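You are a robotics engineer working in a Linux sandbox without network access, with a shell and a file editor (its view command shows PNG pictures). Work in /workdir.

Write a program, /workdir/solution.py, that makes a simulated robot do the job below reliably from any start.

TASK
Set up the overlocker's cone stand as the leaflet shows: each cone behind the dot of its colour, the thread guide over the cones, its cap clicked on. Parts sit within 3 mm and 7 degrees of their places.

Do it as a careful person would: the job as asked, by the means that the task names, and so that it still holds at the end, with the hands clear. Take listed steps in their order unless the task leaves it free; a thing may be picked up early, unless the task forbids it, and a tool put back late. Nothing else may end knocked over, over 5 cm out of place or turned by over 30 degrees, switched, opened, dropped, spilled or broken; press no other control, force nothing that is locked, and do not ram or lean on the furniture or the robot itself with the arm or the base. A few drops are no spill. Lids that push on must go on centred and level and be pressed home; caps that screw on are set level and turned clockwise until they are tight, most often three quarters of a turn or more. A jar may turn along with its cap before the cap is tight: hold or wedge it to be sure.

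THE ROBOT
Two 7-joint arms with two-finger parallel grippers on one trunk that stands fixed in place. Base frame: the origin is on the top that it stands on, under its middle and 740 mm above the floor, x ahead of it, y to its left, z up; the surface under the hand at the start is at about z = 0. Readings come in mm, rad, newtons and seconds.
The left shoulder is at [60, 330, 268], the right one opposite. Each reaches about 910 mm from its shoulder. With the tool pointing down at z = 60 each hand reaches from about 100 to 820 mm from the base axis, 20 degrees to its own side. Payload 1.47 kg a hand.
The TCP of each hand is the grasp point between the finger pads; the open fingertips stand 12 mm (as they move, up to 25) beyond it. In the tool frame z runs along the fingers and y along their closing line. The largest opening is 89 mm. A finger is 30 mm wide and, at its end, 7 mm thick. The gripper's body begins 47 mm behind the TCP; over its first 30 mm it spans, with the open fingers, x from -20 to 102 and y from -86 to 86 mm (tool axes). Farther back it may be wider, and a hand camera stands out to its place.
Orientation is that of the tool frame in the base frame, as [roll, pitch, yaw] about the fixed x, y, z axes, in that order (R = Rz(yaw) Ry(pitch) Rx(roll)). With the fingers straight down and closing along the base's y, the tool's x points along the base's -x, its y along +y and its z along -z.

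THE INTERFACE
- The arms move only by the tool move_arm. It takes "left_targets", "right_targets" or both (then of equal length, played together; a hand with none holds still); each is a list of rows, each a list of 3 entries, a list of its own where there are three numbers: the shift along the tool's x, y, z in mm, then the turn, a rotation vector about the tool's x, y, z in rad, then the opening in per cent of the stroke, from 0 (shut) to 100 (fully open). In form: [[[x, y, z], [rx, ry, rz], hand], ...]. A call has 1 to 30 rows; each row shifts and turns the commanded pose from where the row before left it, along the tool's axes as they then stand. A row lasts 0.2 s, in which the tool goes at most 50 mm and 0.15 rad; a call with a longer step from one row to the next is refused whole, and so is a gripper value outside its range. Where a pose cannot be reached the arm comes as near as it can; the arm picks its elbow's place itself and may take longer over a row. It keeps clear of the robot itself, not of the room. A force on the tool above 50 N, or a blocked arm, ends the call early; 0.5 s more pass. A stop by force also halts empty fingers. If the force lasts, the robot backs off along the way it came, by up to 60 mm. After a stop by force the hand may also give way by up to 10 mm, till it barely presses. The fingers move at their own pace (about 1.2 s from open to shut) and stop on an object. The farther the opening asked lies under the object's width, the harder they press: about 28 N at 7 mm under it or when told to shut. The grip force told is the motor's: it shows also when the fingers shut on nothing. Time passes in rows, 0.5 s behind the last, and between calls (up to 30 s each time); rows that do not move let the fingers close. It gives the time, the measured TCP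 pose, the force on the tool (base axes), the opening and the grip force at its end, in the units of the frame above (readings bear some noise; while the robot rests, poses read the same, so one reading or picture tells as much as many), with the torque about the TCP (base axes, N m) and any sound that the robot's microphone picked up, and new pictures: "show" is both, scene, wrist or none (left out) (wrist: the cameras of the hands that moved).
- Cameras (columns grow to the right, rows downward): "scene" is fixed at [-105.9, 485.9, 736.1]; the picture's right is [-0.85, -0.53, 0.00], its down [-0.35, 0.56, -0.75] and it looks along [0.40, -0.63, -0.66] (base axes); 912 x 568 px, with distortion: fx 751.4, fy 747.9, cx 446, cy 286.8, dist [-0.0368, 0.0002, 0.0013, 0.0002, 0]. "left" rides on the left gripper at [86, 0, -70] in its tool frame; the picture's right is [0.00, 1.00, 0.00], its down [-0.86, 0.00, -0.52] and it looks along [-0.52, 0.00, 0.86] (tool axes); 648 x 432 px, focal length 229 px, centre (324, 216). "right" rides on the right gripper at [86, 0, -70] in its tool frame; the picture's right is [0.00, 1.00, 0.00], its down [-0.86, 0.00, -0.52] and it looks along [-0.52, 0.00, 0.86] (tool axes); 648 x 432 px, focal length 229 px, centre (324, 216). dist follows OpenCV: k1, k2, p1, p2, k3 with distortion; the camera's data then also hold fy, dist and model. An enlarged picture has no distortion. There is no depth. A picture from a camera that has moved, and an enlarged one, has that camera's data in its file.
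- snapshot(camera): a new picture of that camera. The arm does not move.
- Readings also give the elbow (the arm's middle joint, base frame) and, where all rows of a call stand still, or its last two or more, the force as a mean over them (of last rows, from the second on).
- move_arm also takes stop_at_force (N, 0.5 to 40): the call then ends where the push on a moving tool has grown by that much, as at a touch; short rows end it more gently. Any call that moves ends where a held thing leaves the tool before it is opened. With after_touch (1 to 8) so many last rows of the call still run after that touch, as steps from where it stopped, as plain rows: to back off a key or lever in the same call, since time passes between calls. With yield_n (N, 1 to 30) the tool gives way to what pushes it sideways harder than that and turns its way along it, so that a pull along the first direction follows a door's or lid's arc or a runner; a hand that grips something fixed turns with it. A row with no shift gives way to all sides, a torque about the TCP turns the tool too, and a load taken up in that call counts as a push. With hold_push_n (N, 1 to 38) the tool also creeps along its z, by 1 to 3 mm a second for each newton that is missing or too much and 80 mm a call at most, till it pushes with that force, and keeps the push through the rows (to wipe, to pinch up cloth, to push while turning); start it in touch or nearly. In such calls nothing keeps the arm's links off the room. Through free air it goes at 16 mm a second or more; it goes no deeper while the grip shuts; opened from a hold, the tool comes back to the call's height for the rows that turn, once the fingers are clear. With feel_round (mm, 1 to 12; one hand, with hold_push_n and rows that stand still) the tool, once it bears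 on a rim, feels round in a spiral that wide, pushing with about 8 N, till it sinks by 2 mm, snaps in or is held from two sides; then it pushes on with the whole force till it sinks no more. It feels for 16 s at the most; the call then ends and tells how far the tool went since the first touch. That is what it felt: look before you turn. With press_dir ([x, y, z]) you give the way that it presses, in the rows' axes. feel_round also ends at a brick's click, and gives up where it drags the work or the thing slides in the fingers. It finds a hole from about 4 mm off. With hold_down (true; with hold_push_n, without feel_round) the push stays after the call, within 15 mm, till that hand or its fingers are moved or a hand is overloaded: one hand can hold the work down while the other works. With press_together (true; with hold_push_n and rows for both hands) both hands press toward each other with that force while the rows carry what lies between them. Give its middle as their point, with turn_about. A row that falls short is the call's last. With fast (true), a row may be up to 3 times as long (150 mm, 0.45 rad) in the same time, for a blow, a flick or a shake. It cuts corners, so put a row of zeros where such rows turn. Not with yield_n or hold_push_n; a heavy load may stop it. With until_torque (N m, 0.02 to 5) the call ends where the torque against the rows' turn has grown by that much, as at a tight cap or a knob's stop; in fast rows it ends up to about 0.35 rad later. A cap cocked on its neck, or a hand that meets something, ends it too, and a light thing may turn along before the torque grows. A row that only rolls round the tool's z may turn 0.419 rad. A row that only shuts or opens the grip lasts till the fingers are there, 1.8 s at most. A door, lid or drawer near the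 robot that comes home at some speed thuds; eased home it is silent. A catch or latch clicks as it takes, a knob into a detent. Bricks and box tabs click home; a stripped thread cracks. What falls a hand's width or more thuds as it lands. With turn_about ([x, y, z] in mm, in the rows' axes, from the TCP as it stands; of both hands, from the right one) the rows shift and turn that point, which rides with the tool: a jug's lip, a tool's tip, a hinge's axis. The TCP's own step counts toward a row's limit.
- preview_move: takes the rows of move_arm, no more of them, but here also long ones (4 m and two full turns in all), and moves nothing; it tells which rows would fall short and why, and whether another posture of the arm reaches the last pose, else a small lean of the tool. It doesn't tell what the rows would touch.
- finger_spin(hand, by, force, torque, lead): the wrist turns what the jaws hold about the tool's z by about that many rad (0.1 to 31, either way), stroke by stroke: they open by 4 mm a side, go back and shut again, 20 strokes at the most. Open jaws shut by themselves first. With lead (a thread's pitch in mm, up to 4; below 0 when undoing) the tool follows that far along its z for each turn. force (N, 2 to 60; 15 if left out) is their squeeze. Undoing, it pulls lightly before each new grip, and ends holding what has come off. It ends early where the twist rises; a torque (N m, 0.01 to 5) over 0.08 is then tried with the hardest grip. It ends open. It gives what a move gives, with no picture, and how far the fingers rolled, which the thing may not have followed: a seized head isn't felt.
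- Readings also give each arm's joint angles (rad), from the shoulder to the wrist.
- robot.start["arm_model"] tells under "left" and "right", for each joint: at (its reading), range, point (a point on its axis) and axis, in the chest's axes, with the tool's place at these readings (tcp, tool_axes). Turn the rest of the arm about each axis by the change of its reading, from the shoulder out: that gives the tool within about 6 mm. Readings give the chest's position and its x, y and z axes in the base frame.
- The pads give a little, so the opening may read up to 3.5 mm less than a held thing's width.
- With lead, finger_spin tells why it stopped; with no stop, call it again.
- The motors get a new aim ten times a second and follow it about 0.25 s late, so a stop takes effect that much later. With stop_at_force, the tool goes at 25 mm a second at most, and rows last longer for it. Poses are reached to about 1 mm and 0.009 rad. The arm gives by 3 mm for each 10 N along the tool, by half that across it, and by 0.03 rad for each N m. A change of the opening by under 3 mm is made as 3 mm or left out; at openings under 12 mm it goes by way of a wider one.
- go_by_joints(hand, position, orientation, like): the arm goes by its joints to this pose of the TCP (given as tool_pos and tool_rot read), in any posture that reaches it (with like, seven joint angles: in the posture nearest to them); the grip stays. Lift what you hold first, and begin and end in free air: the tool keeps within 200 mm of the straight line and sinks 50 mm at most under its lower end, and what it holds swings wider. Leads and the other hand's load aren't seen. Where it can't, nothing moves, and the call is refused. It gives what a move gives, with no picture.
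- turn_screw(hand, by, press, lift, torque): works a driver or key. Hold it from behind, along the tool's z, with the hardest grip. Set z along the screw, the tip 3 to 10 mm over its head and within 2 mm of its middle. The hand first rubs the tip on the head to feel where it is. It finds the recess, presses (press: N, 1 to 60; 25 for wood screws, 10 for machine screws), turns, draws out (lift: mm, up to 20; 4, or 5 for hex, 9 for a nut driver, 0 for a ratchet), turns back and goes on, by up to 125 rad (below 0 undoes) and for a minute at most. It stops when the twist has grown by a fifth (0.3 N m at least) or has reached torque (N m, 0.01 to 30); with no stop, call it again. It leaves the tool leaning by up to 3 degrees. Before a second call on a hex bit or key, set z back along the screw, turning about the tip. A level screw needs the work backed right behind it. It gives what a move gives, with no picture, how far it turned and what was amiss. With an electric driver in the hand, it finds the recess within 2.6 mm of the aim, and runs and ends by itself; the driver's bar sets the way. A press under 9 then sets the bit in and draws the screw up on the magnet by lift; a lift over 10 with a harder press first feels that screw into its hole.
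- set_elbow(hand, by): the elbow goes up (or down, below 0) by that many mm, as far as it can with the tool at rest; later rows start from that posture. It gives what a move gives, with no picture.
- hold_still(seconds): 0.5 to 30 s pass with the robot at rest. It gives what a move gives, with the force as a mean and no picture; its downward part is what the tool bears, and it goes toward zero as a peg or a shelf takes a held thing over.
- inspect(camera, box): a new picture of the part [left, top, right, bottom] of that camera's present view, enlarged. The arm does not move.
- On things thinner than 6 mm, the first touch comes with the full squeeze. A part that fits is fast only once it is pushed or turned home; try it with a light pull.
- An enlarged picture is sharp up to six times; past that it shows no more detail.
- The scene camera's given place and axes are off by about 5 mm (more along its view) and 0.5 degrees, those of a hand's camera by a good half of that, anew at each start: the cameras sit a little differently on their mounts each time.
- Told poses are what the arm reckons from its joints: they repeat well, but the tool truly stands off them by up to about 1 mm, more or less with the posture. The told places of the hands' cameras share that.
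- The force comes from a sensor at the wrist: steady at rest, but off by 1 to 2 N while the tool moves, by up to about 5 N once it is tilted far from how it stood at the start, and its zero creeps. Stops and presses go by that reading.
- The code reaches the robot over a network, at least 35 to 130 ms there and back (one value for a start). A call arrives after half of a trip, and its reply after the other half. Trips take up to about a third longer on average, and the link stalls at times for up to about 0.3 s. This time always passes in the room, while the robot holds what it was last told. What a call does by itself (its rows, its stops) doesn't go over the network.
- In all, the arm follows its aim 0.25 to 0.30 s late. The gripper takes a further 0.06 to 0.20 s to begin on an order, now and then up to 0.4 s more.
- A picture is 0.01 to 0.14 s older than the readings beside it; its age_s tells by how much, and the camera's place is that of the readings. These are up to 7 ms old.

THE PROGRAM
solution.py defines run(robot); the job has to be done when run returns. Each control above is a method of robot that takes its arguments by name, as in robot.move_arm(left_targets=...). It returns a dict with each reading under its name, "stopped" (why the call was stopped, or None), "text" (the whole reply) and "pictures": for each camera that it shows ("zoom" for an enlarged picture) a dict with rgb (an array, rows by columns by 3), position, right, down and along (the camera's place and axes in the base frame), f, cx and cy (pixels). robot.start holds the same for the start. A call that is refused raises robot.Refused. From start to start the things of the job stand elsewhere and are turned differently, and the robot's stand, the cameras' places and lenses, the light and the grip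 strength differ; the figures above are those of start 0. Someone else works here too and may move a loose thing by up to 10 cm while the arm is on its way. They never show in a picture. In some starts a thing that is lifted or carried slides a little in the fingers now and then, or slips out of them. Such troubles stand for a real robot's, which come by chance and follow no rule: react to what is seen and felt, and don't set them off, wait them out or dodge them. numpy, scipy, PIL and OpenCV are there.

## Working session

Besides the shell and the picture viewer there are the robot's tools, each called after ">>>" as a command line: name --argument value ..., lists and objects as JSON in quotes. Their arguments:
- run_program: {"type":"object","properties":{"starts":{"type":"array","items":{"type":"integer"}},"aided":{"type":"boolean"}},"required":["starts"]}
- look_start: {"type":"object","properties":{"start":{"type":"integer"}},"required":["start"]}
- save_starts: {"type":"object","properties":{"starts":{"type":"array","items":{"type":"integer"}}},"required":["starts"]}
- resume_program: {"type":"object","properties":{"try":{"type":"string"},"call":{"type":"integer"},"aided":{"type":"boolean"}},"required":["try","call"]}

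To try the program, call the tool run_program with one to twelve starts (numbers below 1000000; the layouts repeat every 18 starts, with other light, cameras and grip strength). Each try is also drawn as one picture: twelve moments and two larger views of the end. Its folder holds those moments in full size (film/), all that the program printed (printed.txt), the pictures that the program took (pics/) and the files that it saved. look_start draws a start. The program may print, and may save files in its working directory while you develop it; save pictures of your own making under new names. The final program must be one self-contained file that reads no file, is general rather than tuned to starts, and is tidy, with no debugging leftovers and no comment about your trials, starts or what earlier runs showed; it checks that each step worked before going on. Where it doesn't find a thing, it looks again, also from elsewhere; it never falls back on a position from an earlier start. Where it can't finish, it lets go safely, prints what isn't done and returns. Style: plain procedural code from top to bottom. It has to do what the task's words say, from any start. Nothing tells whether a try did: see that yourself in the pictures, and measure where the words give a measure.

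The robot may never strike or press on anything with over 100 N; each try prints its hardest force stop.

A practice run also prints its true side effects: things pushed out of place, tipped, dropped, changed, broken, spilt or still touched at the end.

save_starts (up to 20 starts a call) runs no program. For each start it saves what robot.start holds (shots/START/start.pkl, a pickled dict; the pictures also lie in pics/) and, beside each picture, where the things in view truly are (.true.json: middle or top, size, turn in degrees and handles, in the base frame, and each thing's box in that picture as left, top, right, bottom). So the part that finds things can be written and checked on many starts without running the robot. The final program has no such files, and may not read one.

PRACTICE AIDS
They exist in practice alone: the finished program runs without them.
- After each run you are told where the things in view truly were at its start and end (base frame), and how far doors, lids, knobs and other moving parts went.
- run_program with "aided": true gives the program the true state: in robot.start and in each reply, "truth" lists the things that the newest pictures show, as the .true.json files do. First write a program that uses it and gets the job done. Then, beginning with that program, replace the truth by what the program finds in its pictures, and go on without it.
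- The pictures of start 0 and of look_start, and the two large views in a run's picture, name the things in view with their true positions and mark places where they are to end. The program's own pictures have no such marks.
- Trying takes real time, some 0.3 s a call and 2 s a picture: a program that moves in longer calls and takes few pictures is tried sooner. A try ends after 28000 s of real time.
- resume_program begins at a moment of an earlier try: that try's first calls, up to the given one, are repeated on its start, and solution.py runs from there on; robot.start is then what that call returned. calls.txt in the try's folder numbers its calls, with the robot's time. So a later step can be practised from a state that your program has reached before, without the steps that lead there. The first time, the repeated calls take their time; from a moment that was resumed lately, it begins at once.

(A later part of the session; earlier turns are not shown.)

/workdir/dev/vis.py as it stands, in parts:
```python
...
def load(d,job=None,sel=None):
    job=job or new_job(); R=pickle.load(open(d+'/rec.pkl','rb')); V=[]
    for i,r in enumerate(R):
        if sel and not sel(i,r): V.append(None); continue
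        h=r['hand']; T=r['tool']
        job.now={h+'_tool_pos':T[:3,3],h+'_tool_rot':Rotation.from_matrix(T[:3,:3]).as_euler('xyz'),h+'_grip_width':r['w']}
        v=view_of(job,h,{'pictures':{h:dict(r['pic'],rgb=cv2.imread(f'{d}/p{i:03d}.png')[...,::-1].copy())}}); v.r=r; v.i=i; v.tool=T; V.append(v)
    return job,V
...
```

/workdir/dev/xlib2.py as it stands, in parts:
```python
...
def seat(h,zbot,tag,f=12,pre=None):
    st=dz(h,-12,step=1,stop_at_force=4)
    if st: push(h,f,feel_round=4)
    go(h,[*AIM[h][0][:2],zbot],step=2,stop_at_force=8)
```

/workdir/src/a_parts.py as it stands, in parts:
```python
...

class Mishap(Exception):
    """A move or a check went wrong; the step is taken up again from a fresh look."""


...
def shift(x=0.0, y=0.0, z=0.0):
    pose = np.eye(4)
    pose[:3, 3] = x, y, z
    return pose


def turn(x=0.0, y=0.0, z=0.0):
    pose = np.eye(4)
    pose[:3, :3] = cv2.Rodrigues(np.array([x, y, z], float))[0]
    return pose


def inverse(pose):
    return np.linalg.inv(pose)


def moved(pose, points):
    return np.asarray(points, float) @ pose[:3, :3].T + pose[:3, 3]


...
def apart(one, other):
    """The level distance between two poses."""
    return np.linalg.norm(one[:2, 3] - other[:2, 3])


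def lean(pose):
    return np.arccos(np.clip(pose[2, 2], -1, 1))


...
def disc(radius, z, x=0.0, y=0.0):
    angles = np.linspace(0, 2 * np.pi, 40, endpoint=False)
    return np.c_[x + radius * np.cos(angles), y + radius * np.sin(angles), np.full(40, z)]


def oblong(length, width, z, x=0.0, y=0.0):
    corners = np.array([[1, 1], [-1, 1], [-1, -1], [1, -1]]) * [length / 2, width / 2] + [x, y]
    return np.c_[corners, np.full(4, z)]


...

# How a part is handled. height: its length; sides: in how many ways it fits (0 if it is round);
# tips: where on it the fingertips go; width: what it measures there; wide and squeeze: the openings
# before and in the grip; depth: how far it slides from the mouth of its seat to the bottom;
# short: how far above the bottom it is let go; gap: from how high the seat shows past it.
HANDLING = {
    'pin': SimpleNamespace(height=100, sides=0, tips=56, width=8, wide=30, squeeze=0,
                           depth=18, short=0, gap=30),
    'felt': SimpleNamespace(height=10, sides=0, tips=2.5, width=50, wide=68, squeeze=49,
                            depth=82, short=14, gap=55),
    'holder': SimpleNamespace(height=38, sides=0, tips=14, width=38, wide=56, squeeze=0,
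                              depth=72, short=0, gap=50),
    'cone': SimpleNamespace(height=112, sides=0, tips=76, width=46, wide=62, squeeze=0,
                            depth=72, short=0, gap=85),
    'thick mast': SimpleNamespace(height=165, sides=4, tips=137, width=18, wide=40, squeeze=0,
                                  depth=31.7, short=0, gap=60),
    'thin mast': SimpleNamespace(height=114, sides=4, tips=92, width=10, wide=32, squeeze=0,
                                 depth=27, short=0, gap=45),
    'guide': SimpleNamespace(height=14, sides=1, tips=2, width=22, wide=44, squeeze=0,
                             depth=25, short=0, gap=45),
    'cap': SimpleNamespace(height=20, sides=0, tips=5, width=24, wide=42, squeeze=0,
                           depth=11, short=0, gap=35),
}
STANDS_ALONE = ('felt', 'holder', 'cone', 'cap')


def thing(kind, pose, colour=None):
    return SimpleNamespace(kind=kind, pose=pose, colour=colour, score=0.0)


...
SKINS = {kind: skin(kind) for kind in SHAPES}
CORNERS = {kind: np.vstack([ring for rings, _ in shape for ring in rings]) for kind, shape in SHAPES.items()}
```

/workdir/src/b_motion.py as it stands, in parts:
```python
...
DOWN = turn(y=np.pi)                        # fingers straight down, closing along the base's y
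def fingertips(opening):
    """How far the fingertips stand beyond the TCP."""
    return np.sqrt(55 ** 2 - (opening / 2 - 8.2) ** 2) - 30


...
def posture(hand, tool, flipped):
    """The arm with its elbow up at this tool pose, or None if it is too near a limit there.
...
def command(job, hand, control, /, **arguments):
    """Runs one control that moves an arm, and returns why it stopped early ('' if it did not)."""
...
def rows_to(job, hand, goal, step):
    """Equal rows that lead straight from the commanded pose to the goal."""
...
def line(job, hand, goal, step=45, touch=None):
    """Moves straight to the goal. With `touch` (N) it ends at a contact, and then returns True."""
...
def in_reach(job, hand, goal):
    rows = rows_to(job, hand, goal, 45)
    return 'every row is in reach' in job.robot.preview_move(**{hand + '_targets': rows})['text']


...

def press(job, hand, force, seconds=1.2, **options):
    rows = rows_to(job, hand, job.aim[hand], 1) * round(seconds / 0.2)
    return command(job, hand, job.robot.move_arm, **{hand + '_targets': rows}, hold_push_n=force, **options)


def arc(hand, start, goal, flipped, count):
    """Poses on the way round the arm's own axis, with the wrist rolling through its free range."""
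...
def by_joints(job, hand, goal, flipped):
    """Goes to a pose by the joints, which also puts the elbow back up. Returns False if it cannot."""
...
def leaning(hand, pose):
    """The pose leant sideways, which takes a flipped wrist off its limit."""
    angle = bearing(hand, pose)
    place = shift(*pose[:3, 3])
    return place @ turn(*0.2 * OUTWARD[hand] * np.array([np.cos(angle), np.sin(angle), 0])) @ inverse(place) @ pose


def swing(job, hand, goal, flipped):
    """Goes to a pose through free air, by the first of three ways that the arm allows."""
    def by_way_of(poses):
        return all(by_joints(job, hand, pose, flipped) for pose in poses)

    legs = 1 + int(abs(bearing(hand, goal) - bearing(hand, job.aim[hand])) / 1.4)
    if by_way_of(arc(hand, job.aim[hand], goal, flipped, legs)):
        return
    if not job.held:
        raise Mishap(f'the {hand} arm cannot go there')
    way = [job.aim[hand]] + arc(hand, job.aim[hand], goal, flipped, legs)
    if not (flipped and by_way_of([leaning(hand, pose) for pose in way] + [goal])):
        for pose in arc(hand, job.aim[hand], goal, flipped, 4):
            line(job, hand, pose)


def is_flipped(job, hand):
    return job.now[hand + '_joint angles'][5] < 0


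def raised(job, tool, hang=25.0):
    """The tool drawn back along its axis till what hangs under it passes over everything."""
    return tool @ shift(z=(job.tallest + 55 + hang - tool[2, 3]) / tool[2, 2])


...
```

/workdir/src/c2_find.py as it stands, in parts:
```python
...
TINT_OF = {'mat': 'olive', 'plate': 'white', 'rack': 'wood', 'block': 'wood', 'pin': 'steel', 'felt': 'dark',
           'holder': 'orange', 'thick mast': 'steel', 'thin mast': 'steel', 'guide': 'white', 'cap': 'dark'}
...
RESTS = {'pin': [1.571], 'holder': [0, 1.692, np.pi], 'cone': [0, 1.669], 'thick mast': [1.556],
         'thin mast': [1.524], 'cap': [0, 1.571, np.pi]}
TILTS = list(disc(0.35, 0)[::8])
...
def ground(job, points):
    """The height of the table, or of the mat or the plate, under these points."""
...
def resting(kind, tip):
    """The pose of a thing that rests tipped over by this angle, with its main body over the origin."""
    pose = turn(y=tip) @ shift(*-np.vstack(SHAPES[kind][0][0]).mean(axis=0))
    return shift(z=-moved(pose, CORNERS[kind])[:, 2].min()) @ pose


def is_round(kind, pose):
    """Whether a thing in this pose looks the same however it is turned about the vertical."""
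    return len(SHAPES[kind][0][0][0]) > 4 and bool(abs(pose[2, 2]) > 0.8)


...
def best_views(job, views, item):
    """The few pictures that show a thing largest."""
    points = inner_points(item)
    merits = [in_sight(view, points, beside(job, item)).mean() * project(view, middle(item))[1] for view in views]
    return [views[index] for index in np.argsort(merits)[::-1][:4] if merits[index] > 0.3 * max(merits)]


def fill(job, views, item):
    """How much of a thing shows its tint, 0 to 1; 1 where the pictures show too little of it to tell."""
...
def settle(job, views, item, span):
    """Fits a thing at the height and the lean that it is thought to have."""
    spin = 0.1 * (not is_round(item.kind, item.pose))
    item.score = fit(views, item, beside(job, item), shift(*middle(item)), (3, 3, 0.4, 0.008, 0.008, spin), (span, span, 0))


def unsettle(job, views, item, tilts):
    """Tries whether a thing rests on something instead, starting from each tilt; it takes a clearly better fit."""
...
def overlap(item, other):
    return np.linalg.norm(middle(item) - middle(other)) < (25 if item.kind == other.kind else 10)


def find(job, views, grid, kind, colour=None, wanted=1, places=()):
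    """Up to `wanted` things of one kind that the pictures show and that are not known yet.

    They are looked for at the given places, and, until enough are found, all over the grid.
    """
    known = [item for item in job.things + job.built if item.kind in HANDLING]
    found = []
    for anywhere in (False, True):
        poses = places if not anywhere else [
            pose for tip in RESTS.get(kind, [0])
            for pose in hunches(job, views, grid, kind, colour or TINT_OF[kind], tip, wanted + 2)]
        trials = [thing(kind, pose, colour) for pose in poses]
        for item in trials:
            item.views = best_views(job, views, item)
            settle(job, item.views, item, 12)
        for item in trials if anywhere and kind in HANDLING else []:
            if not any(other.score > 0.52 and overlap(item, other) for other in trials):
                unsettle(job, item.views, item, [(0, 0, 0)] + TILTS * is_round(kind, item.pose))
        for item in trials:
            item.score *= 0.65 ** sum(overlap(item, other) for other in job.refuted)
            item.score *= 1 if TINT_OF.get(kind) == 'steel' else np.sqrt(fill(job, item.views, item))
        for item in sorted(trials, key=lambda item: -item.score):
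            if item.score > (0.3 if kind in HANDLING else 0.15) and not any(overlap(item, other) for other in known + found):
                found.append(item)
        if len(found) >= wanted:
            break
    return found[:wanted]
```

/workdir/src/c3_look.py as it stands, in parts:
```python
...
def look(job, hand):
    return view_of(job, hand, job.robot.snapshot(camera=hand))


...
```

```bash
cd /workdir && cat src/c3_look.py; cat dev/vis.py; cat src/c_stub.py
```

```text
# ---------------------------------------------------------------- looking

REACH = (-150, -1000), (800, 1000)          # the corners of the area that is searched
OVERVIEW = {'right': (-1.25, -0.35, 0.55), 'left': (-0.75, 0.15)}       # bearings to look from
PARTS = ([('cone', colour, 1) for colour in COLOURS]
         + [(kind, None, count) for kind, count in (('holder', 4), ('guide', 1), ('felt', 4), ('thick mast', 1),
                                                    ('thin mast', 1), ('pin', 4), ('cap', 1))])


def look(job, hand):
    return view_of(job, hand, job.robot.snapshot(camera=hand))


def look_closely(job, hand, points, margin):
    """An enlarged picture of these points, with a margin in mm around them."""
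    wide = job.lenses[hand]
    wide.camera = tool_pose(job, hand) @ wide.on_tool @ job.mounts[hand]
    pixels, scale = project(wide, points)
    low, high = (pixels - margin * scale[:, None]).min(axis=0), (pixels + margin * scale[:, None]).max(axis=0)
    frame = np.array(wide.rgb.shape[1::-1])
    half = frame / 2 * np.clip(((high - low) / frame).max(), 1 / 6, 1)
    centre = np.clip((low + high) / 2, half, frame - half)
    box = [int(edge) for edge in (*(centre - half), *(centre + half))]
    return view_of(job, hand, job.robot.inspect(camera=hand, box=box))


def head(item):
    """Points on as much of a part as a close look takes in."""
    points = SKINS[item.kind]
    top = [0, 0, HANDLING[item.kind].height]
    reach = {'guide': 62, 'thick mast': 70, 'thin mast': 70}.get(item.kind, 999) if lean(item.pose) < 0.5 else 999
    return moved(item.pose, points[np.linalg.norm(points - top, axis=1) < reach])


def overview(job, variant):
    """Pictures of the whole table from high up; each variant takes them from other places."""
    views = []
    for hand, angles in OVERVIEW.items():
        for angle in angles:
            twist = np.pi + (0, 1.3, -1.3)[variant % 3]
            pose = around(hand, angle + 0.2 * (variant % 2), 380, max(340, job.tallest + 90), twist)
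            job.opening[hand] = STROKE
            travel(job, hand, pose, False)
            set_fingers(job, hand, STROKE)
            views.append(look(job, hand))
    return views


def round_the_plate(job, hand):
    """Pictures of the plate from two heights and from all sides."""
    spot = min((job.plate.pose @ shift(0, y) for y in (-76, -38, 0, 38, 76)), key=lambda pose: abs(radius(hand, pose) - 400))
    views = []
    for z, twist in ((240, 0.6), (190, 0.6), (190, 2.2), (240, np.pi), (190, -2.2), (190, -0.6), (240, -1.5)):
        pose = around(hand, bearing(hand, spot), radius(hand, spot), spot[2, 3] + z, twist)
        if posture(hand, pose, False):
            travel(job, hand, pose, False)
            views.append(look(job, hand))
    line(job, hand, shift(z=60) @ job.aim[hand])
    return views


def table_in(job, views):
    """The outline of the table top."""
    grid = ground_grid(job, *REACH)
    wood = votes(job, views, grid, 'table', [0]) + votes(job, views, grid, 'olive', [0]) > 0.6
    _, patches, sizes, _ = cv2.connectedComponentsWithStats(cv2.erode(wood.astype(np.uint8), np.ones((7, 7))))
    top = grid[patches == 1 + sizes[1:, cv2.CC_STAT_AREA].argmax()]
    return cv2.boxPoints(cv2.minAreaRect(top[:, :2].astype(np.float32)))


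def leaflet_in(job, views):
    """Points on the leaflet: the paper that leans away behind the mat."""
    grid = ground_grid(job, *REACH)
    paper = cv2.blur(votes(job, views, grid, 'white', [15]), (5, 5)) > 0.5
    points = grid[::4, ::4][cv2.morphologyEx(paper.astype(np.uint8), cv2.MORPH_CLOSE, np.ones((15, 15)))[::4, ::4] > 0]
    x, y, _ = moved(inverse(job.plate.pose), points).T
    behind = (x > 230) & (np.abs(y) < 330)
    points[:, 2] = np.clip(2 * (x - x[behind].min(initial=300)) + 20, 0, 250)
    return points[behind & (x < 420)]


def dots_in(job, views):
    """The colours of the plate's dots, in the order of the pins."""
    hues = {'red': (1, 0.17), 'blue': (-0.3, 0.9), 'green': (-0.9, -0.4), 'yellow': (0.17, -1)}
    seen = []
    for y in SLOTS:
        points = moved(job.plate.pose, disc(3, PLATE, DOT, y)[::5])
        seen.append(sum((sample(log_colours(view.rgb) - job.whites[view.hand], project(view, points)[0][None])
                         [0, in_sight(view, points, []), :2]).sum(axis=0) for view in views))
    return max(permutations(COLOURS), key=lambda order: sum(unit(hue) @ hues[name] for hue, name in zip(seen, order)))


def take_note(job, views, low, high):
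    """Brings the list of loose parts up to date with these pictures, between two corners of the table."""
    job.things = [item for item in job.things if TINT_OF.get(item.kind) == 'steel' or fill(job, views, item) > 0.4]
    grid = ground_grid(job, low, high)
    for kind, colour, count in PARTS:
        wanted = count - sum((item.kind, item.colour) == (kind, colour) for item in job.things + job.built)
        if wanted > 0:
            places = homes(job, kind) + [job.seat] * (job.wanted == (kind, colour))
            job.things += find(job, views, grid, kind, colour, wanted, places)
    take_stock(job)


def get_bearings(job):
    """Finds the fixed things, calibrates both hand cameras on the plate, and finds the parts."""
    for hand in SHOULDERS:
        job.lenses[hand] = view_of(job, hand, job.robot.start)
        job.lenses[hand].on_tool = inverse(tool_pose(job, hand)) @ job.lenses[hand].camera
    views = []
    for variant in range(3):
        views += overview(job, variant)
        job.whites = {hand: white_in([view for view in views if view.hand == hand]) for hand in SHOULDERS}
        job.built, job.table = [], table_in(job, views)
        for kind in ('mat', 'plate'):
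            job.built += find(job, [view for view in views if view.hand == 'right'], ground_grid(job, *REACH), kind)
        if len(job.built) == 2:
            break
    else:
        raise Mishap('the mat and the base plate are not to be seen')
    job.mat, job.plate = job.built
    for hand in ('left', 'right'):
        views += round_the_plate(job, hand)
        calibrate(job, hand, [view for view in views if view.hand == hand])
    settle(job, best_views(job, views, job.mat), job.mat, 15)
    job.clutter, job.dots = leaflet_in(job, views), dots_in(job, views)
    for kind, count in (('rack', 1), ('block', 2)):
        job.built += find(job, views, ground_grid(job, *REACH), kind, wanted=count)
    take_note(job, views, *REACH)


def survey(job, variant):
    take_note(job, overview(job, variant), *REACH)


def look_again(job, hand, spot):
    """Checks from above that the things around a spot are still where they were."""
    take_note(job, [look(job, hand)], spot[:2] - 200, spot[:2] + 200)


def measure_loose(job, hand, item):
    """Measures a loose part from close by. Returns whether it is there."""
    views = [look_closely(job, hand, head(item), 16)]
    settle(job, views, item, 15)
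    if item.kind != 'guide':
        unsettle(job, views, item, [(0, 0, 0)] + TILTS * bool(item.score < 0.55 and item.kind in STANDS_ALONE))
    return item.score > 0.42 and (TINT_OF.get(item.kind) == 'steel' or fill(job, views, item) > 0.5)


def measure_grip(job, hand, plan):
    """The pose of the tool in the frame of the part that it holds, which may have slid."""
    tool = tool_pose(job, hand)
    item = thing(plan.item.kind, tool @ inverse(plan.grip))
    points = head(item) if item.kind == 'guide' else moved(item.pose, SKINS[item.kind])
    pads = tool @ shift(z=15)
    score = fit([look_closely(job, hand, points, 12)], item, [], pads, (1, 0.3, 4, 0.004, 0.025, 0.004), (1.2, 0, 12))
    return inverse(item.pose) @ tool if score > 0.35 else plan.grip


def measure_seat(job, hand, kind, slot, held):
    """Measures what the held part is to go on, as this hand sees it from where it is."""
    seat, handling = seat_of(job, kind, slot), HANDLING[kind]
    mouth = moved(seat, disc(18, handling.depth))
    if kind in ('pin', 'felt', 'holder', 'cone', 'thick mast'):
        dot = moved(job.plate.pose, disc(4, PLATE, DOT, SLOTS[slot]))
        view = look_closely(job, hand, mouth if kind == 'thick mast' else np.vstack([mouth, dot]), 12)
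        before = job.plate.pose
        fit([view], job.plate, beside(job, job.plate) + [held], seat, (2, 2, 0.1, 0, 0, 0.002), (5, 5, 0))
        for item in job.fitted.values():
            item.pose = job.plate.pose @ inverse(before) @ item.pose
        bases = [(job.fitted['pin', slot], 0.2, 0)] if kind in ('felt', 'holder', 'cone') else []
    else:
        view = look_closely(job, hand, np.vstack([mouth, mouth - [0, 0, 35]]), 14)
        bases = {'thin mast': [('thick mast', 1, 6)], 'guide': [('thin mast', 1, 6)],
                 'cap': [('guide', 2, 8), ('thin mast', 1, 3)]}[kind]
        bases = [(job.fitted[name, 0], play, span) for name, play, span in bases]
    for item, play, span in bases:
        fit([view], item, beside(job, item) + [held], item.pose @ shift(z=10), (play, play, 0.1, 0.015, 0.015, 0.01),
            span and (span, span, 0))


def sits(job, hand, placed):
    """Whether a part that was let go shows in its place; its pose is then the measured one."""
    seat = middle(placed)
    play = 12 if placed.kind == 'guide' else 3
    views = [look_closely(job, hand, head(placed), 10 + play)]
    score = fit(views, placed, beside(job, placed), placed.pose, (play / 4, play / 4, 0.2, 0.015, 0.015, 0.01), (play, play, 0))
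    return score > 0.4 and np.linalg.norm(middle(placed) - seat) < play + 1
"""offline harness"""
import pickle,glob,os,sys,time,numpy as np,cv2
from types import SimpleNamespace as NS
np.set_printoptions(precision=2,suppress=True,linewidth=200)
for f in ['a_parts','b_motion']+sorted(os.path.basename(p)[:-3] for p in glob.glob('/workdir/src/c[0-9]_*.py')):
    exec(compile(open(f'/workdir/src/{f}.py').read(),f,'exec'),globals())
NAMES={'spool pin':'pin','felt cushion':'felt','cone holder':'holder','thick mast':'thick mast','thin mast':'thin mast','thread guide':'guide','mast cap':'cap'}
def new_job():
    return NS(mounts={h:np.eye(4) for h in SHOULDERS},things=[],built=[],held=None,now={},whites={})
def load(d,job=None,sel=None):
    job=job or new_job(); R=pickle.load(open(d+'/rec.pkl','rb')); V=[]
    for i,r in enumerate(R):
        if sel and not sel(i,r): V.append(None); continue
        h=r['hand']; T=r['tool']
        job.now={h+'_tool_pos':T[:3,3],h+'_tool_rot':Rotation.from_matrix(T[:3,:3]).as_euler('xyz'),h+'_grip_width':r['w']}
        v=view_of(job,h,{'pictures':{h:dict(r['pic'],rgb=cv2.imread(f'{d}/p{i:03d}.png')[...,::-1].copy())}}); v.r=r; v.i=i; v.tool=T; V.append(v)
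    return job,V
def kind_of(t): return NAMES.get(t['name'],'cone' if 'overlock cone' in t['name'] else None)
def layout(V):
    pins=[t['centre'] for v in V[:29] if v for t in v.r['truth'] if t['name']=='spool pin' and abs(t['centre'][2]-59)<1]
    x=pins[0][0]; y=[p[1] for p in pins]; y0=min((0,50,100,150,200,300),key=lambda d:sum(min(abs(v-d-17-52*k) for k in range(4)) for v in set(y))+0*d)
    return x,y0
def draw(view,items,others=[],img=None,col=(0,255,255),z=1):
    img=cv2.resize(view.rgb[...,::-1].copy(),None,fx=z,fy=z) if img is None else img
    for it in items:
        p,_=outline(view,it,[o for o in others if o is not it])
        for u in (project(view,p)[0]+.5)*z-.5: cv2.circle(img,tuple(int(round(x*16)) for x in u),12,col,-1,cv2.LINE_AA,4)
    return img
def sheet(ims,cols,scale=1,out='/workdir/tmp/m.png'):
    ims=[cv2.resize(im,(int(648*scale),int(432*scale)),interpolation=cv2.INTER_AREA) for im in ims]
    while len(ims)%cols: ims.append(ims[0]*0)
    cv2.imwrite(out,np.vstack([np.hstack(ims[i:i+cols]) for i in range(0,len(ims),cols)]))
def label(im,s): cv2.putText(im,s,(5,22),0,0.7,(255,0,255),2); return im
def calibrated(d,verbose=False):
    job,V=load(d); x,y0=layout(V); true=shift(x+25,y0-200,9); job.true=true
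    job.plate=thing('plate',true); job.mat=shift(x+97.5,y0-200,9); job.mat_size=np.array([265.,870])
    job.built=[job.plate,thing('rack',shift(x,y0+95,9)),thing('block',shift(x+175,y0-35,9)),thing('block',shift(x+125,y0-355,9))]
    for h in SHOULDERS:
        cal=[v for v in V[:29] if v.r['tag'] in('cal','survey') and v.hand==h]
        calibrate(job,h,cal); m=job.mounts[h]; p=job.plate.pose
        for v in V:
            if v.hand==h and not any(v is c for c in cal): v.camera=v.camera@m
        if verbose:
            E=[]
            for v in cal:
                q=thing('plate',p); s=fit([v],q,[],p,(2,2,2,.002,.002,.005),(5,5,0)); E.append([*(inverse(p)@q.pose)[:3,3],s])
            print(d[5:],h,len(cal),'mount',m[:3,3],(Rotation.from_matrix(m[:3,:3]).as_rotvec()*1e3).round(1),'plate',(inverse(true)@p)[:2,3],'%.1f'%(heading(p)*1e3),'rms',np.std(E,0)[:3],'s %.2f'%np.min(E,0)[3],flush=True)
    job.plate.pose=true
    return job,V
RUNS=sorted(glob.glob('runs/014_*')+glob.glob('runs/018_*'))
def cached(d):
    f='tmp/cal_'+d.split('/')[-1]+'.pkl'
    if not os.path.exists(f):
        job,V=calibrated(d); pickle.dump(job,open(f,'wb')); return job,V
    job=pickle.load(open(f,'rb')); return load(d,job)
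def truth_things(job,v):
    out=[]
    for t in v.r['truth']:
        kind=kind_of(t)
        if not kind: continue
        c=np.array(t['centre']); R=np.eye(4)
        if t['tilt']>3:
            q=moved(inverse(job.mat),[c])[0,:2]; k=np.argmax(np.abs(q)-job.mat_size/2); dd=np.zeros(2); dd[k]=np.sign(q[k])
            R=turn(z=np.arctan2(dd[1],dd[0]))@turn(y=np.radians(t['tilt']))
        o=thing(kind,shift(*c)@R@shift(23 if kind=='guide' else 0,0,-HANDLING[kind].height/2),t['name'].split()[0] if kind=='cone' else None); o.tilt=t['tilt']; o.centre=c; out.append(o)
    return out
def old(name,job):
    r=pickle.load(open(f'runs/{name}.pkl','rb')); job.now=r['r']
    h=min(SHOULDERS,key=lambda h:np.linalg.norm(np.array(r['r'][h+'_tool_pos'])-r['position']))
    v=view_of(job,h,{'pictures':{h:r}}); v.tool=tool_pose(job,h); return v

def prepared(d):
    job,V=cached(d); x,y0=layout(V)
    job.whites={h:white_in([v for v in V[:15] if v.hand==h and v.r['tag']=='survey']) for h in SHOULDERS}
    al={}
    for v in V[:15][::-1]:
        for t in truth_things(job,v):
            if not any(o.kind==t.kind and apart(o.pose,t.pose)<15 for o in al.values()): al[len(al)]=t
    TT=list(al.values())
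    for k,T in (('thick mast',shift(x+175,y0-35,9)),('thin mast',shift(x+125,y0-355,9)),('guide',shift(x+205,y0-200,21))):
        if not any(t.kind==k for t in TT): TT.append(thing(k,T))
    job.built=[thing('mat',job.mat@shift(3.3,0,-9))]+[thing(b.kind,b.pose) for b in job.built]; job.refuted=[]; job.clutter=np.zeros((0,3)); job.wanted=job.seat=None; job.plate=job.built[1]; job.table=table_in(job,[v for v in V[:15] if v.r['tag']=='survey'])
    return job,V,TT
def mid(it): return moved(it.pose,CORNERS[it.kind].mean(0))

def take_stock(job): pass
# ---- aided stand-ins (dev only)
import pickle,time
REC=[]; NAMES={'spool pin':'pin','felt cushion':'felt','cone holder':'holder','thick mast':'thick mast','thin mast':'thin mast','thread guide':'guide','mast cap':'cap'}
CAMERA=shift(86,0,-70); CAMERA[:3,:3]=np.array([[0,1,0],[-0.8554,0,-0.518],[-0.518,0,0.8554]]).T
def keep(job,hand,reply,tag,**more):
    pic=dict(reply['pictures'].get('zoom') or reply['pictures'][hand]); n=len(REC)
    cv2.imwrite(f'p{n:03d}.png',pic.pop('rgb')[...,::-1])
    REC.append(dict(pic=pic,hand=hand,tag=tag,tool=tool_pose(job,hand),w=job.now[hand+'_grip_width'],truth=reply.get('truth',[]),**more))
    pickle.dump(REC,open('rec.pkl','wb'))
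    return from_truth(job,reply.get('truth',[]))
def from_truth(job,truth):
    out=[]
    for t in truth:
        kind=NAMES.get(t['name'],'cone' if 'overlock cone' in t['name'] else None)
        if not kind: continue
        c=np.array(t['centre']); R=np.eye(4)
        if t['tilt']>3 and hasattr(job,'mat'):
            q=moved(inverse(job.mat),[c])[0,:2]; k=np.argmax(np.abs(q)-job.mat_size/2); d=np.zeros(2); d[k]=np.sign(q[k])
            R=turn(z=np.arctan2(d[1],d[0]))@turn(y=np.radians(t['tilt']))
        T=shift(*c)@R@shift(23 if kind=='guide' else 0,0,-HANDLING[kind].height/2)
        if kind in('thick mast',) and abs(T[2,3]-9.5)<.1: T[2,3]=9
        o=thing(kind,T,t['name'].split()[0] if kind=='cone' else None); o.tilt=t['tilt']; out.append(o)
    return out
def wide(job,hand,tag): return keep(job,hand,job.robot.snapshot(camera=hand),tag)
def close_up(job,hand,points,margin,tag,**more):
    c=moved(inverse(tool_pose(job,hand)@CAMERA),points); uv=228.8*c[:,:2]/c[:,2:]+[324,216]; m=228.8*margin/c[:,2].mean()
    lo,hi=uv.min(0)-m,uv.max(0)+m; half=min(216,max(36,(hi-lo)[1]/2,(hi-lo)[0]/3))*np.array([1.5,1]); mid=np.clip((lo+hi)/2,half,[648,432]-half)
    return keep(job,hand,job.robot.inspect(camera=hand,box=[int(v) for v in (*(mid-half),*(mid+half))]),tag,**more)
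def head(kind,pose,n):
    s=SKINS[kind]; return moved(pose,s[s[:,2]>=s[:,2].max()-n])
def merge(job,found):
    for f in found:
        if f.tilt>40 or any(b.kind==f.kind and apart(b.pose,f.pose)<15 for b in job.built): continue
        same=[t for t in job.things if t.kind==f.kind and t.colour==f.colour and (apart(t.pose,f.pose)<25 or f.kind not in('pin','felt','holder'))]
        if same:
            if apart(same[0].pose,f.pose)>3: print('MOVED',f.kind,same[0].pose[:3,3],f.pose[:3,3])
            same[0].pose=f.pose
        else: job.things.append(f); print('new',f.kind,f.pose[:3,3].round(),f.tilt)
def survey(job,n=0):
    for hand,angles in (('right',(-1.25,-.35,.55)),('left',(-.75,.15))):
        for a in angles:
            travel(job,hand,around(hand,a,380,340,np.pi),False)
            if job.opening[hand]<80: set_fingers(job,hand,STROKE)
            merge(job,wide(job,hand,'survey'))
            if n==0:
                for x in (-130,130): merge(job,close_up(job,hand,moved(around(hand,a,330,20,0),[[0,x,0]]),190,'survey2'))
def get_bearings(job):
    truth=job.robot.start['truth']; pins=[t['centre'] for t in truth if t['name']=='spool pin']
    x=pins[0][0]; y=[p[1] for p in pins]; y0=min((0,50,100,150,200,300),key=lambda d:sum(min(abs(v-d-17-52*k) for k in range(4)) for v in y))
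    job.plate=thing('plate',shift(x+25,y0-200,9)); job.mat=shift(x+97.5,y0-200,9); job.mat_size=np.array([265.,870]); job.dots=COLOURS
    job.built+=[job.plate,thing('rack',shift(x,y0+95,9)),thing('block',shift(x+175,y0-35,9)),thing('block',shift(x+125,y0-355,9))]
    job.clutter=np.array([[x+288+d,y0+v,30+2*d] for d in range(0,60,15) for v in range(-400,1,15)],float)
    job.things+=[thing('thick mast',shift(x+175,y0-35,9)),thing('thin mast',shift(x+125,y0-355,9)),thing('guide',shift(x+205,y0-200,21))]
    if globals().get('QUICK'): merge(job,from_truth(job,truth)); return
    survey(job)
    for hand in ('left','right'):
        y=min((-76,-38,0,38,76),key=lambda y:abs(radius(hand,job.plate.pose@shift(0,y))-400)); spot=job.plate.pose@shift(0,y); a=bearing(hand,spot)
        for dx,dy,z,tw in ((0,0,250,.6),(0,0,190,.6),(0,0,190,2.2),(0,0,250,3.14),(0,0,190,-2.2),(0,0,190,-.6),(40,-50*OUTWARD[hand],250,-1.5)):
            goal=shift(dx,dy,z-9)@spot@turn(z=a+tw)@DOWN
            if posture(hand,goal,False): travel(job,hand,goal,False); wide(job,hand,'cal')
            else: print('no cal pose',hand,dx,dy,z,tw)
        line(job,hand,shift(z=300-job.aim[hand][2,3])@job.aim[hand])
def look_again(job,hand): merge(job,wide(job,hand,'again'))
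def measure_loose(job,hand,item):
    found=[f for f in close_up(job,hand,head(item.kind,item.pose,60 if item.kind in('pin','thick mast') else 120) if item.kind!='guide' else moved(item.pose,oblong(60,30,14,-15)),14,'loose',kind=item.kind,pose=item.pose,colour=item.colour) if f.kind==item.kind and apart(f.pose,item.pose)<25]
    if found: item.pose=found[0].pose
    else: print('no truth in zoom',item.kind)
    return True if found or item.kind in('pin','guide','thin mast','thick mast') else False
def measure_seat(job,hand,kind,slot):
    seat=seat_of(job,kind,slot); h=HANDLING[kind]
    found=close_up(job,hand,moved(seat,np.vstack([disc(14,h.depth),disc(14,h.depth-(35 if kind in('cone','felt','holder') else 12))])),12,'seat',kind=kind,pose=seat)
    print('  seat truth',[(f.kind,f.pose[:3,3].round(1).tolist(),f.tilt) for f in found if apart(f.pose,seat)<40])
    if kind=='cap': job.fitted['guide',0].pose=job.plate.pose@shift(SOCKET-8,0,235.3)
def measure_grip(job,hand,plan):
    kind=plan.item.kind; T=tool_pose(job,hand)@inverse(plan.grip)
    found=close_up(job,hand,moved(T,SKINS[kind] if kind!='guide' else oblong(60,30,14,-15)),10,'grip',kind=kind,pose=T,colour=plan.item.colour)
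    print('  grip truth',[((inverse(tool_pose(job,hand))@f.pose@shift(z=HANDLING[kind].height/2))[:3,3].round(1)-(inverse(plan.grip)@shift(z=HANDLING[kind].height/2))[:3,3],f.tilt) for f in found if f.kind==kind and np.linalg.norm(f.pose[:3,3]-T[:3,3])<40])
    return plan.grip
def sits(job,hand,placed):
    found=close_up(job,hand,head(placed.kind,placed.pose,60) if placed.kind!='guide' else moved(placed.pose,oblong(60,30,14,-15)),14,'sits',kind=placed.kind,pose=placed.pose,colour=placed.colour)
    print('  sits truth',[((f.pose[:3,3]-placed.pose[:3,3]).round(1),f.tilt) for f in found if f.kind==placed.kind and apart(f.pose,placed.pose)<40])
    return True
```

```bash
cd /workdir && ls runs | tr '\n' ' '; echo; cat dev/brief.sh; for d in runs/01[5-9]*; do echo "== $d"; awk '/^==/{p=$0} /left the tool|thud/{print p, substr($0,1,150)}' $d/log.txt 2>/dev/null | head -8; done; ls runs/018_start18 | head -20; ls runs/018_start18/pics | head; df -h /workdir | tail -1
```

```text
002_start0 003_start0 004_start0 005_start16 006_start0 007_start0 008_start0 009_start0 010_start0 011_start0 011_start18 011_start36 012_start0 013_start0 013_start11 013_start14 014_start0 014_start11 014_start14 014_start7 015_start0 016_start0 017_start0 018_start18 018_start22 018_start23 018_start24 018_start25 018_start27 018_start29 018_start32 019_start29 020_start3 020_start38 020_start44 020_start47 
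#!/bin/bash
# brief.sh DIR... : events of a run
for d in "$@"; do echo "##### $d"; awk '/^==/{step=$0; next} /^ take/{take=$0; next} /heard|left the tool/ && /^   #/ {print step " |" $0; next} /^   #/{next} /truth|^new/{next} {print step " | " $0}' $d/log.txt | sed -E 's/#[0-9]+ (REFUSED|preview)/\1/' | cut -c1-${W:-210} | uniq -c | awk '{k=$0; sub(/^ *[0-9]+ /,"",k); if(!(k in s)){s[k]=1; print}}' | head -${N:-14}; done
== runs/015_start0
== runs/016_start0
== runs/017_start0
== runs/018_start18
== runs/018_start22
== cone 1    #411 554s r m [422.3 144.8 307.8] F [ 0.5 -0.3  0.3] w 0.0 2.1   stopped in row 4 (right hand): the held thing left the tool; the commanded pose is
== runs/018_start23
== felt 0    #174 232s r J [ 257.1 -313.5  229.8] F [ 0.1 -0.4  0. ] w 48.7 0.1  [ 0.4 -0.4 -0.2  2.4  3.  -1.1 -1.2] stopped (right hand): the held thing left 
== runs/018_start24
== runs/018_start25
== felt 3    #269 367s r m [ 235.1 -472.3   33.9] F [ 0.  -0.5  0.4] w 49.0 4.2   stopped in row 1 (right hand): the held thing left the tool; the commanded pos
== felt 3    #279 379s r m [ 235.1 -470.1   34. ] F [0.1 0.1 0.4] w 51.7 1.0   stopped in row 1 (right hand): the held thing left the tool; the commanded pose i
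== holder 1    #343 464s r m [ 393.8 -351.3  266.8] F [-0.6  0.   0.7] w 0.0 19.8   stopped in row 3 (right hand): the held thing left the tool; the commanded pos
== runs/018_start27
== runs/018_start29
== runs/018_start32
== runs/019_start29
calls.txt
film
film.png
log.txt
p000.png
p001.png
p002.png
p003.png
p004.png
p005.png
p006.png
p007.png
p008.png
p009.png
p010.png
p011.png
p012.png
p013.png
p014.png
p015.png
000_left.json
000_left.png
000_right.json
000_right.png
000_scene.json
000_scene.png
006_right.json
006_right.png
007_zoom.json
007_zoom.png
/dev/vda        252G  2.8G   79G   4% /
```

```bash
cd /workdir && python3 - <<'E'
import re
def sub(path, old, new, count=1):
    s=open(path).read(); assert old in s,(path,old); open(path,'w').write(s.replace(old,new,count))
# ---- parts
s=open('src/a_parts.py').read()
a=s.index('# How a part is handled.'); b=s.index('STANDS_ALONE =')
s=s[:a]+'''# How a part is handled. height: its length; sides: in how many ways it fits (0 if it is round);
# tips: where on it the fingertips go; width: what it measures there; waist and girth: the same when it
# is found lying; wide and squeeze: the openings before and in the grip; depth: how far it slides from
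# the mouth of its seat to the bottom; short: how far above the bottom it is let go; gap: from how high
# the seat shows past it.
HANDLING = {
    'pin': SimpleNamespace(height=100, sides=0, tips=56, width=8, waist=52, girth=8,
                           wide=30, squeeze=0, depth=18, short=0, gap=30),
    'felt': SimpleNamespace(height=10, sides=0, tips=2.5, width=50, waist=2.5, girth=50,
                            wide=68, squeeze=49, depth=82, short=14, gap=55),
    'holder': SimpleNamespace(height=38, sides=0, tips=14, width=38, waist=12, girth=38,
                              wide=56, squeeze=0, depth=72, short=0, gap=50),
    'cone': SimpleNamespace(height=112, sides=0, tips=76, width=46, waist=56, girth=49,
                            wide=66, squeeze=0, depth=72, short=0, gap=85),
    'thick mast': SimpleNamespace(height=165, sides=4, tips=137, width=18, waist=100, girth=14,
                                  wide=40, squeeze=0, depth=31.7, short=0, gap=60),
    'thin mast': SimpleNamespace(height=114, sides=4, tips=92, width=10, waist=55, girth=14,
                                 wide=32, squeeze=0, depth=27, short=0, gap=45),
    'guide': SimpleNamespace(height=14, sides=1, tips=2, width=22, waist=2, girth=22,
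                             wide=44, squeeze=0, depth=25, short=0, gap=45),
    'cap': SimpleNamespace(height=20, sides=0, tips=5, width=24, waist=5, girth=23,
                           wide=42, squeeze=0, depth=11, short=0, gap=35),
}
'''+s[b:]
s=s.replace('''class Mishap(Exception):
    """A move or a check went wrong; the step is taken up again from a fresh look."""
''','''class Mishap(Exception):
    """A move or a check went wrong; the step is taken up again from a fresh look."""
''')
open('src/a_parts.py','w').write(s)

# ---- motion
sub('src/b_motion.py','''    """The tool drawn back along its axis till what hangs under it passes over everything."""
    return tool @ shift(z=(job.tallest + 55 + hang - tool[2, 3]) / tool[2, 2])
''','''    """The tool lifted till what hangs under it passes over everything."""
    return shift(z=job.tallest + 55 + hang - tool[2, 3]) @ tool


def rise(job, hand, hang=25.0):
    high = raised(job, job.aim[hand], hang)
    if high[2, 3] > job.aim[hand][2, 3] + 5:
        line(job, hand, high)
''')
sub('src/b_motion.py','''def press(job, hand, force, seconds=1.2, **options):
    rows = rows_to(job, hand, job.aim[hand], 1) * round(seconds / 0.2)
    return command(job, hand, job.robot.move_arm, **{hand + '_targets': rows}, hold_push_n=force, **options)
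''','''def press(job, hand, seat, force, seconds=1.2, **options):
    """Pushes down along a seat's axis."""
    rows = rows_to(job, hand, job.aim[hand], 1) * round(seconds / 0.2)
    way = -seat[:3, 2] @ job.aim[hand][:3, :3]
    if way[2] < 0.98:
        options['press_dir'] = way.tolist()
    command(job, hand, job.robot.move_arm, **{hand + '_targets': rows}, hold_push_n=force, **options)
''')
sub('src/b_motion.py','''    if not job.held:
        raise Mishap(f'the {hand} arm cannot go there')
    way = [job.aim[hand]] + arc(hand, job.aim[hand], goal, flipped, legs)
    if not (flipped and by_way_of([leaning(hand, pose) for pose in way] + [goal])):
        for pose in arc(hand, job.aim[hand], goal, flipped, 4):
            line(job, hand, pose)
''','''    way = [job.aim[hand]] + arc(hand, job.aim[hand], goal, flipped, legs)
    if job.held and flipped and by_way_of([leaning(hand, pose) for pose in way] + [goal]):
        return
    for pose in arc(hand, job.aim[hand], goal, flipped, 4):
        if not by_joints(job, hand, pose, flipped):
            if flipped != is_flipped(job, hand) or not in_reach(job, hand, pose):
                raise Mishap(f'the {hand} arm cannot go there')
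            line(job, hand, pose)
''')

# ---- find: no pictures kept on the things
sub('src/c2_find.py','''        trials = [thing(kind, pose, colour) for pose in poses]
        for item in trials:
            item.views = best_views(job, views, item)
            settle(job, item.views, item, 12)
        for item in trials if anywhere and kind in HANDLING else []:
            if not any(other.score > 0.52 and overlap(item, other) for other in trials):
                unsettle(job, item.views, item, [(0, 0, 0)] + TILTS * is_round(kind, item.pose))
        for item in trials:
            item.score *= 0.65 ** sum(overlap(item, other) for other in job.refuted)
            item.score *= 1 if TINT_OF.get(kind) == 'steel' else np.sqrt(fill(job, item.views, item))
''','''        trials = [thing(kind, pose, colour) for pose in poses]
        shown = [(item, best_views(job, views, item)) for item in trials]
        for item, near in shown:
            settle(job, near, item, 12)
        for item, near in shown if anywhere and kind in HANDLING else []:
            if not any(other.score > 0.52 and overlap(item, other) for other in trials):
                unsettle(job, near, item, [(0, 0, 0)] + TILTS * is_round(kind, item.pose))
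        for item, near in shown:
            item.score *= 0.65 ** sum(overlap(item, other) for other in job.refuted)
            item.score *= 1 if TINT_OF.get(kind) == 'steel' else np.sqrt(fill(job, near, item))
''')
sub('src/c2_find.py',"item.score > (0.3 if kind in HANDLING else 0.15)","item.score > (0.3 if kind in HANDLING else 0.12)")
E
cat > src/d_plan.py <<'E'


# ---------------------------------------------------------------- choosing how to take and place a part

COLUMN = np.vstack([disc(1, z) for z in range(0, 331, 30)])


def take_stock(job):
    """Gathers the points that the hands keep clear of."""
    job.skins = [(item, moved(item.pose, SKINS[item.kind])) for item in job.things + job.built if item.kind != 'mat']
    job.tallest = max([points[:, 2].max() for _, points in job.skins] + [150.0])


def obstacles(job, hand, pose, without):
    """The points of everything near a pose, and those of the two arms' bases."""
    points = np.vstack([points for item, points in job.skins if item is not without] + [job.clutter])
    bases = np.vstack([COLUMN * [size, size, 1] + [*SHOULDERS[arm][:2], 0]
                       for arm in SHOULDERS for size in [62 if arm == hand else 125]])
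    return [group[np.linalg.norm(group[:, :2] - pose[:2, 3], axis=1) < 300] for group in (points, bases)]


def hand_clearances(tool, opening, tip, points):
    """The gaps between the points and the hand's pieces, each taken with all that lies behind it."""
    half = opening / 2
    # lowest x, highest x, half width in y, front z
    pieces = np.array([[-15, 15, half + 8, tip], [-15, 15, half + 15, tip - 8], [-18, 18, half + 28, -15],
                       [-18, 18, half + 44, -35], [-37, 102, 50, -47], [-56, 102, 55, -82]]).T[:, :, None]
    x, y, z = moved(inverse(tool), points).T
    outside = np.maximum([np.maximum(pieces[0] - x, x - pieces[1]), np.abs(y) - pieces[2], z - pieces[3]], 0)
    return np.linalg.norm(outside, axis=0).min(axis=1, initial=100)


def grips(item, askew):
    """Poses of the tool in a part's frame. The hand is in line with the part, or askew about the closing line."""
    handling = HANDLING[item.kind]
    upright = lean(item.pose) < 0.9
    frames = [turn(z=spin) for spin in ((0, np.pi) if handling.sides == 1 else (0,))]
    if lean(item.pose) > 2.3:
        frames = [shift(z=handling.height) @ turn(x=np.pi)]
    if not askew:
        pitches = [0.0] * bool(upright)
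    else:
        pitches = [0.3, 0.55, 0.8] * (item.kind in STANDS_ALONE) if upright else [0.55, 0.8, 1.05, 1.3]
    for pitch in pitches:
        # The part's axis crosses the fingertips this far from their leading corner. The other corner
        # has to stay off the ground while the part lies.
        inset = 4 if upright else max(4, 30 - (handling.girth / 2 - 1.2) / np.cos(pitch))
        height = max(handling.tips if upright else handling.waist, 2 + inset * np.sin(pitch))
        for sign in (1, -1) if pitch else (0,):
            for frame in frames:
                yield (frame @ shift(z=height) @ turn(y=sign * pitch) @ DOWN
                       @ shift(sign * (15 - inset), 0, -fingertips(handling.width)))


def hang_of(grip):
    return max(25.0, np.linalg.norm(grip[:3, 3]))


def stances(job, hand, kind, pose, grip, without=None):
    """The best way in each of the arm's two postures to hold a part that is at this pose."""
    handling = HANDLING[kind]
    points, bases = obstacles(job, hand, pose, without)
    off_axis = np.linalg.norm(moved(inverse(pose), points)[:, :2], axis=1) > handling.width / 2 + 6
    around_it = np.vstack([points[off_axis | (lean(pose) > 0.9)], bases])
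    tall = points[points[:, 2] > 60]
    tip = fingertips(handling.width)
    corners = np.vstack([oblong(30, handling.width, tip), oblong(30, handling.width + 16, tip),
                         oblong(30, handling.wide + 16, fingertips(handling.wide)),
                         oblong(143, 100, -45, 32.5), oblong(162, 110, -80, 23)])
    # A round part that lies is taken with the closing line level.
    first = np.arctan2(pose[2, 1], pose[2, 0]) if not handling.sides and abs(pose[2, 2]) < 0.8 else 0
    best = {}
    for spin in first + np.linspace(0, 2 * np.pi, handling.sides or 36, endpoint=False):
        tool = pose @ turn(z=spin) @ grip
        lowest = moved(tool, corners)
        if tool[2, 2] > -0.4 or abs(tool[2, 1]) > 0.5 or (lowest[:, 2] < ground(job, lowest) - 0.5).any():
            continue
        gaps = None
        for flipped in (False, True):
            arm = posture(hand, tool, flipped)
            high = arm and posture(hand, raised(job, tool, hang_of(grip)), flipped)
            if not high:
                continue
            if gaps is None:
                gaps = hand_clearances(tool, handling.wide, tip, around_it)
            joints = arm.wrist - np.outer([0, 70, 140], arm.forearm)
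            room = np.r_[gaps, np.linalg.norm(tall[:, None] - joints, axis=2).min(initial=arm.wrist[2]) - 55]
            if room.min() < 2:
                continue
            roll = arm.angles[6]
            cost = (np.sum(12 / room) + flipped + (max(0, high.span - 560) / 20) ** 2
                    + (max(0, 200 - arm.span) / 12) ** 2 + (3 * max(0, abs(roll) - 2.2)) ** 2
                    + 0.2 * abs(roll - job.now[hand + '_joint angles'][6])
                    + 20 * (np.pi - lean(tool)) ** 2 + 40 * abs(tool[2, 1]) * (lean(pose) > 0.9))
            cost += 50 * sum((hand, flipped) == arm_barred and apart(tool, barred) < 25
                             and np.abs(tool - barred)[:3, :3].max() < 0.4 for arm_barred, barred in job.barred)
            if flipped not in best or cost < best[flipped].cost:
                best[flipped] = SimpleNamespace(cost=cost, tool=tool, spin=spin, flipped=flipped)
    return best


def stopover(job, plan, seat):
    """A clear place on the mat to set a part down, from where it can go on. Returns its cost and pose, or None."""
    kind = plan.item.kind
    stands = kind in STANDS_ALONE and lean(plan.item.pose) < 2.3
    lying = [tip for tip in RESTS.get(kind, []) if 1 < tip < 2]
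    rests = [np.eye(4)] if stands else [turn(z=yaw) @ resting(kind, tip) for tip in lying for yaw in np.arange(8) * np.pi / 4]
    size = 38 if stands else HANDLING[kind].height / 2 + 20
    length, width, top = CORNERS['mat'].max(axis=0) - [size, size, 0]
    spots = moved(job.mat.pose, [[x, y, top] for x in np.linspace(-length, length, 7) for y in np.linspace(-width, width, 25)])
    points = np.vstack([points for item, points in job.skins if item is not plan.item])[::3]
    room = np.array([np.linalg.norm(points[:, :2] - spot[:2], axis=1).min() for spot in spots]) - size
    detour = sum(np.linalg.norm(spots[:, :2] - pose[:2, 3], axis=1) for pose in (plan.item.pose, seat))
    order = [index for index in np.argsort(detour / 20 - np.minimum(room, 30)) if room[index] > 0]
    options = []
    for pose in [shift(*spots[index]) @ rest for index in order[:12] + order[12::3] for rest in rests]:
        put = stances(job, plan.hand, kind, pose, plan.grip, plan.item).get(plan.take.flipped)
        onward = put and min(ways(job, [thing(kind, pose)], seat, not stands), key=lambda way: way.cost, default=None)
        if onward and (onward.put or kind in STANDS_ALONE and not stands):
            options.append((put.cost + onward.cost, pose))
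        if len(options) == 6:
            break
    return min(options, key=lambda option: option[0], default=None)


def ways(job, items, seat, askew):
    """All ways to take one of these like things, each with the stance at the seat if it gets there."""
    plans, puts = [], {}
    for item in items:
        for hand in SHOULDERS:
            for grip in grips(item, askew):
                for take in stances(job, hand, item.kind, item.pose, grip, item).values():
                    key = hand, grip.tobytes()
                    if key not in puts and not (askew and item.kind in STANDS_ALONE):
                        puts[key] = stances(job, hand, item.kind, seat @ shift(z=HANDLING[item.kind].short), grip, item)
                    put = puts.get(key, {}).get(take.flipped)
                    cost = (take.cost + (put.cost if put else 70) + 6 * (job.at_work != {hand})
                            + 5 * (take.flipped != is_flipped(job, hand)))
                    plans.append(SimpleNamespace(cost=cost, item=item, hand=hand, grip=grip, take=take, put=put, tries=0))
    return plans


def plan_part(job, items, seat):
    """The cheapest plan to bring one of these like things to the seat, or None.

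    The wrist cannot turn over with a load. A thing that cannot be taken in a way that reaches the
    seat gets a plan with no `put` but a `stop`: a better place, where it is set down first.
    """
    take_stock(job)
    plans = ways(job, items, seat, False)
    if not any(plan.cost < 60 for plan in plans):
        plans += ways(job, items, seat, True)
    for plan in sorted(plans, key=lambda plan: plan.cost)[:12]:
        plan.stop = None if plan.put else stopover(job, plan, seat)
        if plan.put or plan.stop:
            return plan
    return None
E
```

```text
(no output)
```

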